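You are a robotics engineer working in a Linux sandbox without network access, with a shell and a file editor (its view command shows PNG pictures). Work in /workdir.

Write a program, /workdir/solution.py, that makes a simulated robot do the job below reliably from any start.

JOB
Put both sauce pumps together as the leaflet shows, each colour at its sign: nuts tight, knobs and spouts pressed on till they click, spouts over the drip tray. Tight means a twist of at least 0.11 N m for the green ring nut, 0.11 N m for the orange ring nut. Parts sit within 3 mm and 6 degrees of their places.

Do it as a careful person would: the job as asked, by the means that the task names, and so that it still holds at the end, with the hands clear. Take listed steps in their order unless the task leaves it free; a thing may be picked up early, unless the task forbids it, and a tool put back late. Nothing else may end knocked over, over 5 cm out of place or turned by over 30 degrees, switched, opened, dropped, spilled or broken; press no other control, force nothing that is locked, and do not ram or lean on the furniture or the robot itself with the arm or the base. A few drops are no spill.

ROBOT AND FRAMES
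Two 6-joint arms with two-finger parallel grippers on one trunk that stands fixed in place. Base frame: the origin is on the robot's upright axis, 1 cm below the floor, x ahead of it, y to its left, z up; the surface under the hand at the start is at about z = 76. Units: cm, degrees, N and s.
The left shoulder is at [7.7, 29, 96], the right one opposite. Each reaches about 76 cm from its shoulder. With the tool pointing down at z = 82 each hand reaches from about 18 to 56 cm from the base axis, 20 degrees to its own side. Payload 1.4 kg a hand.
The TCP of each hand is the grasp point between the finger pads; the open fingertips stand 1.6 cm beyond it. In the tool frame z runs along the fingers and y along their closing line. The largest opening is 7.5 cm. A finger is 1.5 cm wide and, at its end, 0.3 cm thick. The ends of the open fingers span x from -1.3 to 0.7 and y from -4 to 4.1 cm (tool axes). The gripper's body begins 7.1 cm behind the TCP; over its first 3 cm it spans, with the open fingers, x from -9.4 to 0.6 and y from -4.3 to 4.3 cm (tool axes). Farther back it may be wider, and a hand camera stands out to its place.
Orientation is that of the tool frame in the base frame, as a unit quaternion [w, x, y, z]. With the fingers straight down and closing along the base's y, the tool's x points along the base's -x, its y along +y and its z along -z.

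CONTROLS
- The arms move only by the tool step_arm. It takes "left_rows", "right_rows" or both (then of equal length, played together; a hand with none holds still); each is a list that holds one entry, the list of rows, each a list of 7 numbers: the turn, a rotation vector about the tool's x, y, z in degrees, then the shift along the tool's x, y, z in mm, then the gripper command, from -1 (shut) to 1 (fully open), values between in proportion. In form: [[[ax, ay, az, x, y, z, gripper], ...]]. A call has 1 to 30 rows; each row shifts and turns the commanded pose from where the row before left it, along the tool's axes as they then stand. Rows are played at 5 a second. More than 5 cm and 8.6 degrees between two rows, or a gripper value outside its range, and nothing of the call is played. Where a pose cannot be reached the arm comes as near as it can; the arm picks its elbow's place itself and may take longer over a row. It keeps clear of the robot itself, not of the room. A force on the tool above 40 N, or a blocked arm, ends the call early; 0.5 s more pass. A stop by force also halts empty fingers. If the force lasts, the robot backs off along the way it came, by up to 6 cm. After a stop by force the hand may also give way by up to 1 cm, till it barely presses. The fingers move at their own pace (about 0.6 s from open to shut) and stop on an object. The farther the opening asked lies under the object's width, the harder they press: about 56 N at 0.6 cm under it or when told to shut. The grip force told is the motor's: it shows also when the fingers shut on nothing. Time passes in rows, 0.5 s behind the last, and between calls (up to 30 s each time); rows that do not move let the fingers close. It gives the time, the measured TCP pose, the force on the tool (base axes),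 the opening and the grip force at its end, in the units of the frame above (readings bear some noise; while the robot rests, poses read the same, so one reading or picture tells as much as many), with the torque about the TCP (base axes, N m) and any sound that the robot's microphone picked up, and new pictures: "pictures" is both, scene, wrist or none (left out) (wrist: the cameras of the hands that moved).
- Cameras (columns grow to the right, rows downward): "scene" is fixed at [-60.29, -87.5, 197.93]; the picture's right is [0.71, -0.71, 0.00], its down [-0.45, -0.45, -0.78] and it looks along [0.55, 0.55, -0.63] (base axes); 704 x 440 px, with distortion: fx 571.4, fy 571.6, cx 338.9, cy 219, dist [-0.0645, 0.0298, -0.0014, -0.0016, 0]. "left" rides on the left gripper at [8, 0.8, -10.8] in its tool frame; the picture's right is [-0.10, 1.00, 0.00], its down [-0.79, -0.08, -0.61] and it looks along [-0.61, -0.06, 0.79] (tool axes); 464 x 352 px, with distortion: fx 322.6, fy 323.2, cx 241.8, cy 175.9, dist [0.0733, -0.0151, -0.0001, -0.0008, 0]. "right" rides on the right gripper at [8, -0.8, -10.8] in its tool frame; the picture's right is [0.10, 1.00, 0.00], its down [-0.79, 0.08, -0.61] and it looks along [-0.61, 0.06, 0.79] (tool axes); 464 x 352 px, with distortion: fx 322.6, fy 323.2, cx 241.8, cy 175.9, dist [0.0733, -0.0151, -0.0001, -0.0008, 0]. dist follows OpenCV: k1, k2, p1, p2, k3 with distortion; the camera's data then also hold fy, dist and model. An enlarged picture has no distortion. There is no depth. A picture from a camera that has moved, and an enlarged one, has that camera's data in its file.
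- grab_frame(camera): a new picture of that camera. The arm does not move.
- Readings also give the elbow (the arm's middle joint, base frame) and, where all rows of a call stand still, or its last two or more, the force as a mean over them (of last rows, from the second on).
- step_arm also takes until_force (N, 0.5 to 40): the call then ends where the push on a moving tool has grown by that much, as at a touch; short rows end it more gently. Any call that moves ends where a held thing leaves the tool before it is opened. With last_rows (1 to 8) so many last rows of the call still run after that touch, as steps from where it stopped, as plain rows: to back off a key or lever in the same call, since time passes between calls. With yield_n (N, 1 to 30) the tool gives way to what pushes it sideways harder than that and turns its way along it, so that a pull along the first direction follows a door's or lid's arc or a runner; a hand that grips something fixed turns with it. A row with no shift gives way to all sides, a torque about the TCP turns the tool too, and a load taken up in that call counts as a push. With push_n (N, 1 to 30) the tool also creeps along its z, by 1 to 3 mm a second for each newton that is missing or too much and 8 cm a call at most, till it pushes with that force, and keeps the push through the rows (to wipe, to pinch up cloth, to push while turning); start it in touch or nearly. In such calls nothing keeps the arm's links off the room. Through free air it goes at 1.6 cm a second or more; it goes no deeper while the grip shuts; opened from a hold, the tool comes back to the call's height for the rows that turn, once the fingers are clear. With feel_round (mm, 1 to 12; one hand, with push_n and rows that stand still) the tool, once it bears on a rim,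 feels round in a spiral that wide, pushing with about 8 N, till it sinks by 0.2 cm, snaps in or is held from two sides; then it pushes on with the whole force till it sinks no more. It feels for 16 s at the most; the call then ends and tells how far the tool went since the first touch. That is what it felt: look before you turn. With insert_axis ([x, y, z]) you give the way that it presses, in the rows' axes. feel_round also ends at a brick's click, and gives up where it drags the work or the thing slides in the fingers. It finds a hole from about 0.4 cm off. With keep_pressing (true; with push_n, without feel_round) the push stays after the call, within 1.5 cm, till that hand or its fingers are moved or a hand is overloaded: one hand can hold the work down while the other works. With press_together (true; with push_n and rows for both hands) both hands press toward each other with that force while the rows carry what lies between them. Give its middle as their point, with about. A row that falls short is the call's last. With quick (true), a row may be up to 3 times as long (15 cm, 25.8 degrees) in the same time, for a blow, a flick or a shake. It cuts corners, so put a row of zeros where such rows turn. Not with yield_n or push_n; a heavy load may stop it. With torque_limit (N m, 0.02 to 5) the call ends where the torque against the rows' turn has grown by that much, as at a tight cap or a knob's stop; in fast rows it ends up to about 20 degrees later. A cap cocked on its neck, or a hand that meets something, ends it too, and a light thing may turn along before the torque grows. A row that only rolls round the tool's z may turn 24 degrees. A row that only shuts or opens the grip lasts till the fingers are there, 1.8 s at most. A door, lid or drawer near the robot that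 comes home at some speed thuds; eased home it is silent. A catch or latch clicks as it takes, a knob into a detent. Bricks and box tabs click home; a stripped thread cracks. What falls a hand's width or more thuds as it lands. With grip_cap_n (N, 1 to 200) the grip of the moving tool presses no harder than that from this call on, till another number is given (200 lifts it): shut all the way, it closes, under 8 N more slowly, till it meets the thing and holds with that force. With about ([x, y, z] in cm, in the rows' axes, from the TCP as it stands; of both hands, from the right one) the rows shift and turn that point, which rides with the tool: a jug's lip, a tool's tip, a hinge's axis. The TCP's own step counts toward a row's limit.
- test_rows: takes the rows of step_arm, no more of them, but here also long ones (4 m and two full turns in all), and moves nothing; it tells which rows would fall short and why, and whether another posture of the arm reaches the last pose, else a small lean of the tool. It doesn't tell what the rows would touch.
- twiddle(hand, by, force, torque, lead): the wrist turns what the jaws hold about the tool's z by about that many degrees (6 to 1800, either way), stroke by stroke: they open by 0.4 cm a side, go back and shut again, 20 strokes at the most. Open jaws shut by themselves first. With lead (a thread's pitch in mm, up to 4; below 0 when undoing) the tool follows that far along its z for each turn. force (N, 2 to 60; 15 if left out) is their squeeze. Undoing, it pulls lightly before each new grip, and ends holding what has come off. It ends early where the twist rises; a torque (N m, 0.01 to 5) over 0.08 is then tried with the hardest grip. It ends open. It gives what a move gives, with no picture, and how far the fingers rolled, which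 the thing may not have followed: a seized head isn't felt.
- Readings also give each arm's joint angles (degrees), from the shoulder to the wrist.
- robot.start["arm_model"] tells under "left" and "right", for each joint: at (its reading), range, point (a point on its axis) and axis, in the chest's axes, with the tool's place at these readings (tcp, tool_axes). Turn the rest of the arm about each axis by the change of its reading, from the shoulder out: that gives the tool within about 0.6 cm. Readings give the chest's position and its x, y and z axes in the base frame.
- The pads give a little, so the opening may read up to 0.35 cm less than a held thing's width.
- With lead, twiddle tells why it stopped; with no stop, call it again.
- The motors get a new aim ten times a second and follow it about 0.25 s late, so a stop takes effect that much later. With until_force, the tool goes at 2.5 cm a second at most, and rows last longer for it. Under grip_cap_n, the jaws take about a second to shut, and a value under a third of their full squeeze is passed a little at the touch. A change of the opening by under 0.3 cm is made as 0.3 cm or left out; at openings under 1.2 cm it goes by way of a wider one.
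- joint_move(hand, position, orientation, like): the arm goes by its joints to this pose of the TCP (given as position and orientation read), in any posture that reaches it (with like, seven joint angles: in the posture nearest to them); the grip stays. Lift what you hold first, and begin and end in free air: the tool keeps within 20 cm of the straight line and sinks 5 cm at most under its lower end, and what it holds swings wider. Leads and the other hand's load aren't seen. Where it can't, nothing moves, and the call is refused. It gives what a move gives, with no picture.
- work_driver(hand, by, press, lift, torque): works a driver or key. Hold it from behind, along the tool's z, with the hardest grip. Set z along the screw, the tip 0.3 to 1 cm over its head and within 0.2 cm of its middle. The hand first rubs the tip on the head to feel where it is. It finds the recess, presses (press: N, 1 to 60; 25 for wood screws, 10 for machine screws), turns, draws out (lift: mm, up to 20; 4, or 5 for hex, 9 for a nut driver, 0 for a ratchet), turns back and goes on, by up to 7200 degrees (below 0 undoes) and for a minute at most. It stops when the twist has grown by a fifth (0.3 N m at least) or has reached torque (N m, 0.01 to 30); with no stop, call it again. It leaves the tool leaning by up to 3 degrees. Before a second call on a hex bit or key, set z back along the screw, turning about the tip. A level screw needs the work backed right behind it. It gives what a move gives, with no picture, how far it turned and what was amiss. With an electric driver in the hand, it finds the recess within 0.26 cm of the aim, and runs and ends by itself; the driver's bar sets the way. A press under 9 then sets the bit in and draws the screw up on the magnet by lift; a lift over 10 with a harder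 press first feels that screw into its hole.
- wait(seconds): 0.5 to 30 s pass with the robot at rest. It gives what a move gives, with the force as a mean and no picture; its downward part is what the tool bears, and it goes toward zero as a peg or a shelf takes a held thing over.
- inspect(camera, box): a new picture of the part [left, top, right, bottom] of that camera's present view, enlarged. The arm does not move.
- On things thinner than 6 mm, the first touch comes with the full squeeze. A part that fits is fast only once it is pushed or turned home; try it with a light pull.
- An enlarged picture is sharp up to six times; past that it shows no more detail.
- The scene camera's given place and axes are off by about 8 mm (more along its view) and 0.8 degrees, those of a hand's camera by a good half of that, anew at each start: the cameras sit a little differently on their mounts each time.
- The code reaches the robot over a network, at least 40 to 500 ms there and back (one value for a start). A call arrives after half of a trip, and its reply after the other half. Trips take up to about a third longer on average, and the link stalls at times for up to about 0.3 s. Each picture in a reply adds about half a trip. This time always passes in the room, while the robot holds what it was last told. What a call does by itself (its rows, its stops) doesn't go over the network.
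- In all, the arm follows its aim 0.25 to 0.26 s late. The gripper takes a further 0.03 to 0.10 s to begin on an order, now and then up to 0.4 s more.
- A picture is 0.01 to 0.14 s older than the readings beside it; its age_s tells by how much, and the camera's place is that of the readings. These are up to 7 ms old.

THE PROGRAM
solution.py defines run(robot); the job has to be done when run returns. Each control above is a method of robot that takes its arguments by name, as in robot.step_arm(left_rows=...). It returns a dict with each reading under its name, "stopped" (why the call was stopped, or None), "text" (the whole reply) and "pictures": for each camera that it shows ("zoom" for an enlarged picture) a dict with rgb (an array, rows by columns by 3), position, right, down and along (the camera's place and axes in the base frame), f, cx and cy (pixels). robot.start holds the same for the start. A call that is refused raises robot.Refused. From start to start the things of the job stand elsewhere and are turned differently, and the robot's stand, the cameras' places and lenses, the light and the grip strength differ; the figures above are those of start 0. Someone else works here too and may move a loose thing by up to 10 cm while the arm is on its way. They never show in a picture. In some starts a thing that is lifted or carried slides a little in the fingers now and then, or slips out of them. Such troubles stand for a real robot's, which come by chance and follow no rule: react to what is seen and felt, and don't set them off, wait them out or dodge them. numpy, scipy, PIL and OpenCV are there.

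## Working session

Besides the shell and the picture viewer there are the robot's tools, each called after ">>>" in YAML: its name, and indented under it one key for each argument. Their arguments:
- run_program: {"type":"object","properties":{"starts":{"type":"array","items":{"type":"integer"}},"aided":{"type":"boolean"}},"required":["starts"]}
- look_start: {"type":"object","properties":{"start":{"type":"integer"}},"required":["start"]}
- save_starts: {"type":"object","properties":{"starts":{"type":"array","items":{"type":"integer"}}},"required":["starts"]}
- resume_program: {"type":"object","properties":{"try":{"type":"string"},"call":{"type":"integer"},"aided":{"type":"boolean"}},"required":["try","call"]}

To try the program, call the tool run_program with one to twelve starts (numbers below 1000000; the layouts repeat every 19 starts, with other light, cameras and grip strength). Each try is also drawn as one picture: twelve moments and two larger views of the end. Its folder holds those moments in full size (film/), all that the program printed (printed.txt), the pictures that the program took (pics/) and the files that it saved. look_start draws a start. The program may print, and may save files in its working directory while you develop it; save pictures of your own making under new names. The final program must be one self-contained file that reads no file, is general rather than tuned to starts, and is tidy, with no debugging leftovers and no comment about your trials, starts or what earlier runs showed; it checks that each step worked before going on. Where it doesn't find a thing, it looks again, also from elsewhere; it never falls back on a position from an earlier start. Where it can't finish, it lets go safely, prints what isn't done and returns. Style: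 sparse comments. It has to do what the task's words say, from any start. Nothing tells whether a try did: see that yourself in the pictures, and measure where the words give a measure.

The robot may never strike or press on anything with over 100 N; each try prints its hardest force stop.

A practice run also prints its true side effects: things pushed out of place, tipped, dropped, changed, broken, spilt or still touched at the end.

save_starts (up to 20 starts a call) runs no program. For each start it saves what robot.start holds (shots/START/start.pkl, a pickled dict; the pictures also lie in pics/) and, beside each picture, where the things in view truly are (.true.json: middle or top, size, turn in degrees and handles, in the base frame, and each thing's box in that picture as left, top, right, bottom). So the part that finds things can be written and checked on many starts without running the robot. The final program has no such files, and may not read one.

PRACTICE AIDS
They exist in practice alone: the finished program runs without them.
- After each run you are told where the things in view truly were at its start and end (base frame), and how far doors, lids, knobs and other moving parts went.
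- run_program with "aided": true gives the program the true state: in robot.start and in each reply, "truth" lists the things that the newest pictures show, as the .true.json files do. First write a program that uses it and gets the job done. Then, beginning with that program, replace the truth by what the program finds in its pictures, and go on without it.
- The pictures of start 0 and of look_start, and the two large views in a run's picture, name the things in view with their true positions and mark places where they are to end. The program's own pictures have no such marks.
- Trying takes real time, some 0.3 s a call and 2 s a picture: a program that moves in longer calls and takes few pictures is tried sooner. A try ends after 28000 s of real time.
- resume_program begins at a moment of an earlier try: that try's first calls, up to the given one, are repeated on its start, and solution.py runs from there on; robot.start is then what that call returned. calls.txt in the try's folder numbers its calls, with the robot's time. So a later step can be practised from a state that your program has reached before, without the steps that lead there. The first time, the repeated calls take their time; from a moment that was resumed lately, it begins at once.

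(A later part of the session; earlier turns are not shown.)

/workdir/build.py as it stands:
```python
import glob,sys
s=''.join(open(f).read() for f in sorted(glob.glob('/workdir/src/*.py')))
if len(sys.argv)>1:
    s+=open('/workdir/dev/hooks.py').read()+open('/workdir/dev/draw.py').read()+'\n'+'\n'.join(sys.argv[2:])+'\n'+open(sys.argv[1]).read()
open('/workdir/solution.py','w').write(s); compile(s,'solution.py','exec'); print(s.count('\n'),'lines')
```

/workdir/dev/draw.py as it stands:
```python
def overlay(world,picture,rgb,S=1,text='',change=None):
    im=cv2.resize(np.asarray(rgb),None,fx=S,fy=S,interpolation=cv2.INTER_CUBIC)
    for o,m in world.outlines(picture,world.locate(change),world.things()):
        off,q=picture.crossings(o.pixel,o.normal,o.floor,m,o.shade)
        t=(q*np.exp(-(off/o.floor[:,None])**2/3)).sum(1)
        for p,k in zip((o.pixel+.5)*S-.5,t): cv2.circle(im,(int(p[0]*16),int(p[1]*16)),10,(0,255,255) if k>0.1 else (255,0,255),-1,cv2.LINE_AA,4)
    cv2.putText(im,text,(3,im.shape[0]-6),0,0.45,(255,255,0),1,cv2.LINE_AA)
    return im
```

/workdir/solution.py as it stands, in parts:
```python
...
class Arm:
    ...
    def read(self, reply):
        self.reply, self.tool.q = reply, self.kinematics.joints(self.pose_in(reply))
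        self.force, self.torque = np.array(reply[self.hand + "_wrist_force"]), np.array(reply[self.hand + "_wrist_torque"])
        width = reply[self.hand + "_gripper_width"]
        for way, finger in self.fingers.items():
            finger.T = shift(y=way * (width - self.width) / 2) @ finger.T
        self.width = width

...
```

>>> run_program:
  starts: [57,60,69,70,73,62,64,59]

```text
start 57: the program ran to its end; ended at 1573 s after 764 calls; force stops 0; side effects: none; picture: runs/063_start57/film.png
truly, at the start (base frame, cm): sauce station middle [35.5, 2.5, 77.5], turned -94.0 degrees; sauce jar middle [46.8, 19.9, 80.0], turned -92.0 degrees; green jar lid middle [47.1, 30.4, 77.1], turned -92.0 degrees; green pump barrel middle [34.7, 18.3, 80.6], turned -92.0 degrees; valve ball middle [27.9, 15.5, 76.5], turned 8.0 degrees; pump spring middle [25.9, 23.6, 77.7], turned -92.0 degrees; green piston middle [35.0, 25.1, 80.0], turned -92.0 degrees; portion collar middle [26.1, 29.1, 76.5], turned -92.0 degrees; sauce jar middle [45.6, -15.4, 80.0], turned -92.0 degrees; orange jar lid middle [45.2, -25.9, 77.1], turned -92.0 degrees; orange pump barrel middle [33.6, -13.0, 80.6], turned -92.0 degrees; valve ball middle [27.2, -11.5, 76.5], turned 23.0 degrees; pump spring middle [24.5, -17.7, 77.7], turned -92.0 degrees; orange piston middle [33.4, -19.8, 80.0], turned -92.0 degrees; portion collar middle [24.3, -23.2, 76.5], turned -92.0 degrees; green ring nut middle [26.3, 35.1, 76.6], turned -92.0 degrees
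truly, at the end (base frame, cm): sauce station middle [35.5, 2.5, 77.5], turned -94.0 degrees; sauce jar middle [39.3, 7.1, 80.3], turned -95.0 degrees; green jar lid middle [39.2, 7.0, 85.2], turned -95.0 degrees; green pump barrel middle [41.4, 6.9, 82.4], turned -97.0 degrees; valve ball middle [41.5, 7.0, 78.8], turned 66.0 degrees; pump spring middle [41.5, 6.9, 81.8], turned -133.0 degrees; green piston middle [41.5, 6.9, 88.1], turned -133.0 degrees; portion collar middle [41.5, 6.9, 88.5], turned -53.0 degrees; sauce jar middle [38.6, -2.5, 80.3], turned -94.0 degrees; orange jar lid middle [38.6, -2.4, 85.2], turned -94.0 degrees; orange pump barrel middle [40.8, -2.5, 82.4], turned -96.0 degrees; orange piston middle [40.8, -2.4, 88.1], turned -73.0 degrees; portion collar middle [40.8, -2.4, 88.5], turned -126.0 degrees; green ring nut middle [41.4, 6.9, 86.9], turned 160.0 degrees; green pump knob middle [41.5, 6.9, 92.4], turned -112.0 degrees; green spout middle [32.7, 7.6, 88.5], turned -95.0 degrees

start 60: the program ran to its end; ended at 2335 s after 1171 calls; force stops 0; side effects: none; picture: runs/063_start60/film.png
truly, at the start (base frame, cm): sauce station middle [38.2, 17.4, 78.0], turned -88.0 degrees; sauce jar middle [42.3, 35.5, 80.5], turned -85.0 degrees; green jar lid middle [41.3, 46.0, 77.6], turned -85.0 degrees; green pump barrel middle [22.0, 17.9, 80.6], turned 86.0 degrees; valve ball middle [23.0, 28.3, 77.0], turned -108.0 degrees; pump spring middle [21.1, 36.6, 78.2], turned -85.0 degrees; green piston middle [29.9, 39.2, 80.5], turned -85.0 degrees; portion collar middle [20.6, 42.0, 77.0], turned -85.0 degrees; sauce jar middle [45.5, 0.3, 80.5], turned -85.0 degrees; orange jar lid middle [46.5,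 -10.2, 77.6], turned -85.0 degrees; orange pump barrel middle [33.4, 1.2, 81.1], turned -85.0 degrees; valve ball middle [26.1, -1.0, 77.0], turned 118.0 degrees; pump spring middle [24.9, -4.7, 78.2], turned -85.0 degrees; orange piston middle [34.0, -5.6, 80.5], turned -85.0 degrees; portion collar middle [25.4, -10.1, 77.0], turned -85.0 degrees; green ring nut middle [20.0, 48.0, 77.1], turned -85.0 degrees
truly, at the end (base frame, cm): sauce station middle [38.2, 17.4, 78.0], turned -88.0 degrees; sauce jar middle [41.5, 22.3, 80.8], turned -89.0 degrees; green jar lid middle [41.5, 22.3, 85.7], turned -89.0 degrees; green pump barrel middle [43.7, 22.3, 82.9], turned 89.0 degrees; green piston middle [43.7, 22.3, 88.6], turned -126.0 degrees; portion collar middle [43.6, 22.3, 89.0], turned 149.0 degrees; sauce jar middle [41.8, 12.8, 80.8], turned -88.0 degrees; orange jar lid middle [41.8, 12.8, 85.7], turned -89.0 degrees; orange pump barrel middle [44.0, 12.9, 82.9], turned -90.0 degrees; orange piston middle [43.9, 13.0, 88.6], turned -74.0 degrees; portion collar middle [43.9, 13.0, 89.0], turned -111.0 degrees; green ring nut middle [43.7, 22.3, 87.4], turned -91.0 degrees; green pump knob middle [43.7, 22.3, 92.9], turned -167.0 degrees; green spout middle [34.9, 22.2, 89.0], turned -90.0 degrees; orange ring nut middle [44.0, 12.9, 87.4], turned -122.0 degrees; orange pump knob middle [43.9, 13.0, 92.9], turned -75.0 degrees

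start 69: the program ran to its end; ended at 2012 s after 966 calls; force stops 0; side effects: none; picture: runs/063_start69/film.png
truly, at the start (base frame, cm): sauce station middle [53.0, 13.7, 76.4], turned -83.0 degrees; sauce jar middle [60.4, 32.4, 78.8], turned -83.0 degrees; green jar lid middle [59.1, 42.8, 76.0], turned -83.0 degrees; green pump barrel middle [48.7, 29.0, 79.4], turned -83.0 degrees; valve ball middle [39.3, 29.3, 75.4], turned 54.0 degrees; pump spring middle [39.1, 32.9, 76.6], turned -83.0 degrees; green piston middle [47.9, 35.7, 78.8], turned -83.0 degrees; portion collar middle [38.5, 38.4, 75.4], turned -83.0 degrees; sauce jar middle [64.4, -2.8, 78.8], turned -83.0 degrees; orange jar lid middle [65.7, -13.2, 76.0], turned -83.0 degrees; orange pump barrel middle [52.3, -2.2, 79.4], turned -83.0 degrees; valve ball middle [47.0, -3.2, 75.4], turned -4.0 degrees; pump spring middle [43.9, -8.2, 76.6], turned -83.0 degrees; orange piston middle [53.1, -9.0, 78.8], turned -83.0 degrees; portion collar middle [44.6, -13.7, 75.4], turned -83.0 degrees; green ring nut middle [37.8, 44.3, 75.4], turned -83.0 degrees
truly, at the end (base frame, cm): sauce station middle [53.0, 13.7, 76.4], turned -83.0 degrees; sauce jar middle [55.8, 18.9, 79.1], turned -84.0 degrees; green jar lid middle [55.9, 18.9, 84.1], turned -85.0 degrees; green pump barrel middle [58.1, 19.2, 81.2], turned -176.0 degrees; valve ball middle [58.1, 19.2, 77.7], turned -63.0 degrees; pump spring middle [58.1, 19.2, 80.7], turned 167.0 degrees; green piston middle [58.2, 19.2, 86.9], turned 164.0 degrees; portion collar middle [58.1, 19.2, 87.4], turned -121.0 degrees; sauce jar middle [57.0, 9.3, 79.1], turned -84.0 degrees; orange jar lid middle [57.0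, 9.3, 84.1], turned -84.0 degrees; orange pump barrel middle [59.2, 9.6, 81.2], turned -85.0 degrees; valve ball middle [59.2, 9.6, 77.7], turned 176.0 degrees; pump spring middle [59.3, 9.6, 80.7], turned -82.0 degrees; orange piston middle [59.3, 9.6, 86.9], turned -78.0 degrees; portion collar middle [59.3, 9.6, 87.4], turned -75.0 degrees; green ring nut middle [58.1, 19.2, 85.7], turned 152.0 degrees

start 70: the program ran to its end; ended at 2250 s after 987 calls; force stops 0; side effects: none; picture: runs/063_start70/film.png
truly, at the start (base frame, cm): sauce station middle [49.0, 6.8, 77.7], turned -97.0 degrees; sauce jar middle [61.4, 23.1, 80.1], turned -96.0 degrees; green jar lid middle [62.5, 33.5, 77.3], turned -96.0 degrees; green pump barrel middle [46.1, 23.7, 80.7], turned -13.0 degrees; valve ball middle [40.8, 21.1, 76.7], turned 6.0 degrees; pump spring middle [40.9, 28.2, 77.9], turned -96.0 degrees; green piston middle [50.0, 29.1, 80.1], turned -96.0 degrees; portion collar middle [41.4, 33.6, 76.7], turned -96.0 degrees; sauce jar middle [56.4, -11.9, 80.1], turned -97.0 degrees; orange jar lid middle [55.2, -22.3, 77.3], turned -97.0 degrees; orange pump barrel middle [41.0, -6.6, 80.7], turned 151.0 degrees; pump spring middle [35.2, -12.5, 77.9], turned -97.0 degrees; orange piston middle [43.9, -15.3, 80.1], turned -97.0 degrees; portion collar middle [34.5, -17.9, 76.7], turned -97.0 degrees; green ring nut middle [42.0, 39.6, 76.7], turned -96.0 degrees; green pump knob middle [47.0, 34.6, 77.1], turned -96.0 degrees
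truly, at the end (base frame, cm): sauce station middle [49.0, 6.8, 77.7], turned -97.0 degrees; sauce jar middle [52.9, 11.2, 80.4], turned -97.0 degrees; green jar lid middle [52.9, 11.2, 85.4], turned -97.0 degrees; green pump barrel middle [55.2, 11.0, 82.5], turned -7.0 degrees; valve ball middle [55.2, 11.0, 79.0], turned 47.0 degrees; pump spring middle [55.2, 11.1, 82.0], turned -116.0 degrees; green piston middle [55.2, 11.1, 88.2], turned -112.0 degrees; portion collar middle [55.2, 11.1, 88.7], turned -115.0 degrees; sauce jar middle [51.8, 1.7, 80.4], turned -97.0 degrees; orange jar lid middle [51.8, 1.6, 85.4], turned -97.0 degrees; orange pump barrel middle [54.0, 1.4, 82.5], turned 173.0 degrees; orange piston middle [54.1, 1.5, 88.2], turned -86.0 degrees; portion collar middle [54.0, 1.5, 88.7], turned -77.0 degrees; green ring nut middle [55.2, 11.0, 87.1], turned -118.0 degrees; green pump knob middle [55.2, 11.1, 92.5], turned -129.0 degrees; green spout middle [46.4, 12.0, 88.7], turned -97.0 degrees

start 73: the program ran to its end; ended at 2059 s after 992 calls; force stops 0; side effects: none; picture: runs/063_start73/film.png
truly, at the start (base frame, cm): sauce station middle [53.8, -4.7, 77.5], turned -96.0 degrees; sauce jar middle [65.1, 11.9, 80.0], turned -96.0 degrees; green jar lid middle [66.3, 22.4, 77.1], turned -96.0 degrees; green pump barrel middle [49.5, 9.9, 80.6], turned 69.0 degrees; valve ball middle [44.5, 10.2, 76.5], turned 70.0 degrees; pump spring middle [44.6, 17.2, 77.7], turned -96.0 degrees; green piston middle [53.7, 18.0, 80.0], turned -96.0 degrees; portion collar middle [45.2, 22.6, 76.5], turned -96.0 degrees; sauce jar middle [61.3, -23.3, 80.0], turned -96.0 degrees; orange jar lid middle [60.2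, -33.7, 77.1], turned -96.0 degrees; orange pump barrel middle [45.9, -20.0, 80.6], turned -68.0 degrees; valve ball middle [40.7, -18.5, 76.5], turned -96.0 degrees; pump spring middle [40.1, -24.0, 77.7], turned -96.0 degrees; orange piston middle [48.8, -26.8, 80.0], turned -96.0 degrees; portion collar middle [39.5, -29.5, 76.5], turned -96.0 degrees; green ring nut middle [45.8, 28.6, 76.6], turned -96.0 degrees
truly, at the end (base frame, cm): sauce station middle [53.8, -4.7, 77.5], turned -96.0 degrees; sauce jar middle [57.7, -0.2, 80.3], turned -96.0 degrees; green jar lid middle [57.8, -0.2, 85.2], turned -96.0 degrees; green pump barrel middle [60.0, -0.4, 82.4], turned 83.0 degrees; pump spring middle [60.0, -0.4, 81.8], turned -134.0 degrees; green piston middle [60.0, -0.4, 88.1], turned -135.0 degrees; portion collar middle [60.1, -0.4, 88.5], turned -113.0 degrees; sauce jar middle [56.6, -9.7, 80.3], turned -96.0 degrees; orange jar lid middle [56.5, -9.7, 85.2], turned -96.0 degrees; orange pump barrel middle [58.8, -9.9, 82.4], turned -96.0 degrees; orange piston middle [58.7, -9.9, 88.1], turned -78.0 degrees; portion collar middle [58.8, -9.9, 88.5], turned -85.0 degrees; green ring nut middle [60.0, -0.4, 86.9], turned -124.0 degrees; green pump knob middle [60.0, -0.4, 92.4], turned -112.0 degrees; green spout middle [51.3, 0.5, 88.5], turned -96.0 degrees; orange ring nut middle [58.8, -9.9, 86.9], turned -66.0 degrees

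start 62: the program ran to its end; ended at 2105 s after 955 calls; force stops 0; side effects: none; picture: runs/063_start62/film.png
truly, at the start (base frame, cm): sauce station middle [55.3, -2.0, 77.6], turned -95.0 degrees; sauce jar middle [65.3, 14.9, 80.1], turned -96.0 degrees; green jar lid middle [66.5, 25.3, 77.2], turned -96.0 degrees; green pump barrel middle [47.1, 13.3, 80.7], turned 31.0 degrees; pump spring middle [44.8, 20.1, 77.8], turned -96.0 degrees; green piston middle [53.9, 21.0, 80.1], turned -96.0 degrees; portion collar middle [45.4, 25.6, 76.6], turned -96.0 degrees; sauce jar middle [63.1, -20.5, 80.1], turned -95.0 degrees; orange jar lid middle [62.1, -30.9, 77.2], turned -95.0 degrees; orange pump barrel middle [51.3, -17.4, 80.7], turned -95.0 degrees; valve ball middle [42.4, -16.0, 76.6], turned -95.0 degrees; pump spring middle [41.9, -21.5, 77.8], turned -95.0 degrees; orange piston middle [50.7, -24.1, 80.1], turned -95.0 degrees; portion collar middle [41.4, -27.0, 76.6], turned -95.0 degrees; green ring nut middle [46.0, 31.6, 76.7], turned -96.0 degrees; green pump knob middle [51.0, 26.5, 77.0], turned -96.0 degrees
truly, at the end (base frame, cm): sauce station middle [55.3, -2.0, 77.6], turned -95.0 degrees; sauce jar middle [59.2, 2.4, 80.4], turned -95.0 degrees; green jar lid middle [59.2, 2.4, 85.3], turned -96.0 degrees; green pump barrel middle [61.5, 2.1, 82.5], turned -6.0 degrees; pump spring middle [61.5, 2.2, 81.9], turned -114.0 degrees; green piston middle [61.6, 2.1, 88.2], turned -148.0 degrees; portion collar middle [61.6, 2.2, 88.6], turned -135.0 degrees; sauce jar middle [58.2, -7.1, 80.4], turned -96.0 degrees; orange jar lid middle [58.1, -7.1, 85.3], turned -96.0 degrees; orange pump barrel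 middle [60.3, -7.3, 82.5], turned -98.0 degrees; orange piston middle [60.2, -7.3, 88.2], turned -75.0 degrees; portion collar middle [60.3, -7.3, 88.6], turned -84.0 degrees; green ring nut middle [61.5, 2.1, 87.0], turned -126.0 degrees; green pump knob middle [61.6, 2.1, 92.5], turned -113.0 degrees; green spout middle [52.7, 3.1, 88.6], turned -95.0 degrees; orange ring nut middle [60.3, -7.3, 87.0], turned -67.0 degrees

start 64: the program ran to its end; ended at 2251 s after 1015 calls; force stops 0; side effects: none; picture: runs/063_start64/film.png
truly, at the start (base frame, cm): sauce station middle [50.7, -3.2, 78.3], turned -94.0 degrees; sauce jar middle [64.2, 13.6, 80.7], turned -97.0 degrees; green jar lid middle [65.5, 24.0, 77.9], turned -97.0 degrees; green pump barrel middle [52.0, 13.1, 81.3], turned -97.0 degrees; valve ball middle [37.6, -5.7, 76.8], turned -75.0 degrees; pump spring middle [43.7, 19.1, 78.5], turned -97.0 degrees; green piston middle [52.9, 19.8, 80.7], turned -97.0 degrees; portion collar middle [44.4, 24.6, 77.3], turned -97.0 degrees; sauce jar middle [60.6, -20.8, 80.7], turned 81.0 degrees; orange jar lid middle [57.9, -33.7, 77.9], turned -98.0 degrees; orange pump barrel middle [44.1, -17.9, 81.3], turned 13.0 degrees; valve ball middle [38.8, -18.0, 77.3], turned -98.0 degrees; pump spring middle [38.1, -23.5, 78.5], turned -98.0 degrees; orange piston middle [46.7, -26.5, 80.7], turned -98.0 degrees; portion collar middle [37.3, -28.9, 77.3], turned -98.0 degrees; green ring nut middle [45.1, 30.5, 77.3], turned -97.0 degrees
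truly, at the end (base frame, cm): sauce station middle [50.7, -3.2, 78.3], turned -94.0 degrees; sauce jar middle [54.5, 1.3, 81.0], turned -94.0 degrees; green jar lid middle [54.4, 1.3, 86.0], turned -94.0 degrees; green pump barrel middle [56.7, 1.2, 83.1], turned -94.0 degrees; pump spring middle [56.8, 1.2, 82.6], turned -94.0 degrees; green piston middle [56.8, 1.3, 88.8], turned -122.0 degrees; portion collar middle [56.8, 1.2, 89.3], turned -110.0 degrees; sauce jar middle [53.8, -8.3, 81.0], turned 86.0 degrees; orange jar lid middle [53.9, -8.4, 86.0], turned -94.0 degrees; orange pump barrel middle [56.0, -8.5, 83.1], turned -6.0 degrees; orange piston middle [56.0, -8.6, 88.8], turned -71.0 degrees; portion collar middle [56.0, -8.6, 89.3], turned -41.0 degrees; green ring nut middle [56.7, 1.2, 87.6], turned -140.0 degrees; green pump knob middle [56.8, 1.3, 93.1], turned -125.0 degrees; green spout middle [47.9, 1.9, 89.3], turned -95.0 degrees; orange ring nut middle [56.0, -8.5, 87.6], turned -61.0 degrees

start 59: the program ran to its end; ended at 1866 s after 923 calls; force stops 0; side effects: none; picture: runs/063_start59/film.png
truly, at the start (base frame, cm): sauce station middle [47.4, 1.0, 77.0], turned -83.0 degrees; sauce jar middle [54.7, 19.8, 79.5], turned -83.0 degrees; green jar lid middle [53.4, 30.2, 76.6], turned -83.0 degrees; green pump barrel middle [38.3, 14.7, 80.1], turned -146.0 degrees; valve ball middle [34.3, 4.8, 75.5], turned 138.0 degrees; pump spring middle [33.5, 20.2, 77.2], turned -83.0 degrees; green piston middle [42.2, 23.1, 79.5], turned -83.0 degrees; portion collar middle [32.8, 25.7, 76.0], turned -83.0 degrees; sauce jar middle [60.6, -14.9, 79.5], turned -83.0 degrees; orange jar lid middle [61.8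, -25.3, 76.6], turned -83.0 degrees; orange pump barrel middle [44.7, -12.5, 80.1], turned -95.0 degrees; valve ball middle [39.4, -14.9, 76.0], turned -83.0 degrees; pump spring middle [40.1, -20.4, 77.2], turned -83.0 degrees; orange piston middle [49.2, -21.1, 79.5], turned -83.0 degrees; portion collar middle [40.8, -25.8, 76.0], turned -83.0 degrees; green ring nut middle [32.1, 31.6, 76.1], turned -83.0 degrees
truly, at the end (base frame, cm): sauce station middle [47.4, 1.0, 77.0], turned -83.0 degrees; sauce jar middle [50.3, 6.2, 79.8], turned -84.0 degrees; green jar lid middle [50.3, 6.3, 84.7], turned -84.0 degrees; green pump barrel middle [52.5, 6.5, 81.9], turned -176.0 degrees; valve ball middle [52.4, 6.5, 78.3], turned -149.0 degrees; pump spring middle [52.5, 6.5, 81.3], turned -84.0 degrees; green piston middle [52.5, 6.6, 87.6], turned -93.0 degrees; portion collar middle [52.5, 6.6, 88.0], turned -88.0 degrees; sauce jar middle [51.3, -3.3, 79.8], turned -84.0 degrees; orange jar lid middle [51.3, -3.3, 84.7], turned -84.0 degrees; orange pump barrel middle [53.4, -2.9, 81.9], turned -85.0 degrees; valve ball middle [53.5, -2.9, 78.3], turned -45.0 degrees; pump spring middle [53.4, -2.9, 81.3], turned -54.0 degrees; orange piston middle [53.4, -2.9, 87.6], turned -52.0 degrees; portion collar middle [53.4, -2.9, 88.0], turned -55.0 degrees; green ring nut middle [52.5, 6.5, 86.4], turned -145.0 degrees
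```

```bash
cd /workdir && cat > sm.sh <<'E'
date
for d in runs/$1_start*; do echo "--- $d snaps $(grep -c 'heard.*snap' $d/printed.txt)"; grep -E "^==|Trouble|to_stop|Error|heard|Not done|Both pumps|step_arm" $d/printed.txt | grep -v snap | awk '/^==/{h=$0; if($2=="end")print; next} {if(h)print h; h=""; print}' | cut -c1-${2:-170}; done
E
./sm.sh 063 200
```

```text
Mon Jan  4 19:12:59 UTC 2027
--- runs/063_start57 snaps 4
== end @call 760 t=1562 real=2693
--- runs/063_start59 snaps 4
== orange jar @call 91 t=172 real=209
   [103] step_arm: stopped in row 1 (right hand): the held thing left the tool; the commanded pose is now the measured one ['stopped in row 1 (right hand): the held thing left the tool; the commanded 
Trouble: stopped in row 1 (right hand): the held thing left the tool; the commanded pose is now the measured one.
== green lid @call 144 t=269 real=324
Trouble: the green lid was not where it had been.
== end @call 919 t=1856 real=3100
--- runs/063_start60 snaps 4
== orange barrel @call 213 t=431 real=518
   [221] step_arm: stopped in row 6 (right hand): the held thing left the tool; the commanded pose is now the measured one ['stopped in row 6 (right hand): the held thing left the tool; the commanded 
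Trouble: stopped in row 6 (right hand): the held thing left the tool; the commanded pose is now the measured one.
  to_stopover[270] orange barrel left cost 118 lean 95 pad [0.  0.  1.5] goal [24.38 22.6  77.11] yaw -86.6 tilt 86.2
== end @call 1167 t=2322 real=3789
--- runs/063_start62 snaps 4
== orange jar @call 92 t=186 real=225
   [103] step_arm: stopped in row 1 (right hand): the held thing left the tool; the commanded pose is now the measured one ['stopped in row 1 (right hand): the held thing left the tool; the commanded 
Trouble: stopped in row 1 (right hand): the held thing left the tool; the commanded pose is now the measured one.
== orange spring @call 326 t=721 real=944
Trouble: the orange spring was not where it had been.
== end @call 951 t=2092 real=3470
--- runs/063_start64 snaps 4
== green jar @call 62 t=126 real=149
Trouble: the green jar was not where it had been.
== end @call 1011 t=2239 real=3786
--- runs/063_start69 snaps 4
== orange ball @call 243 t=511 real=663
   [264] step_arm: None ['heard: thud']
== end @call 962 t=2000 real=3349
--- runs/063_start70 snaps 4
== end @call 983 t=2237 real=3626
--- runs/063_start73 snaps 4
== end @call 988 t=2048 real=3547
```

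```bash
cd /workdir && diff -r src src_063 && python3 build.py && wc -l solution.py && python3 -c "import ast;ast.parse(open('solution.py').read())" && grep -n "open(\|pickle\|imwrite\|np.save\|truth\|print(" solution.py; cp solution.py solution_final_064.py; md5sum solution.py
```

```text
2202 lines
2202 solution.py
1765:        print(f"Trouble: {trouble}.")
2202:    print(f"Not done: {', '.join(missing)}." if missing else "Both pumps are put together.")
ff44b5b8bc1143ac46206a09b5e85e2e  solution.py
```

```bash
cd /workdir && md5sum solution.py solution_final_064.py && wc -l solution.py && ls -d */ | head -30 && ls -t tries 2>/dev/null | head
```

```text
ff44b5b8bc1143ac46206a09b5e85e2e  solution.py
ff44b5b8bc1143ac46206a09b5e85e2e  solution_final_064.py
2202 solution.py
dev/
pics/
runs/
shots/
src/
src_026/
src_027/
src_029/
src_037/
src_044/
src_055/
src_058/
src_063/
start0/
```

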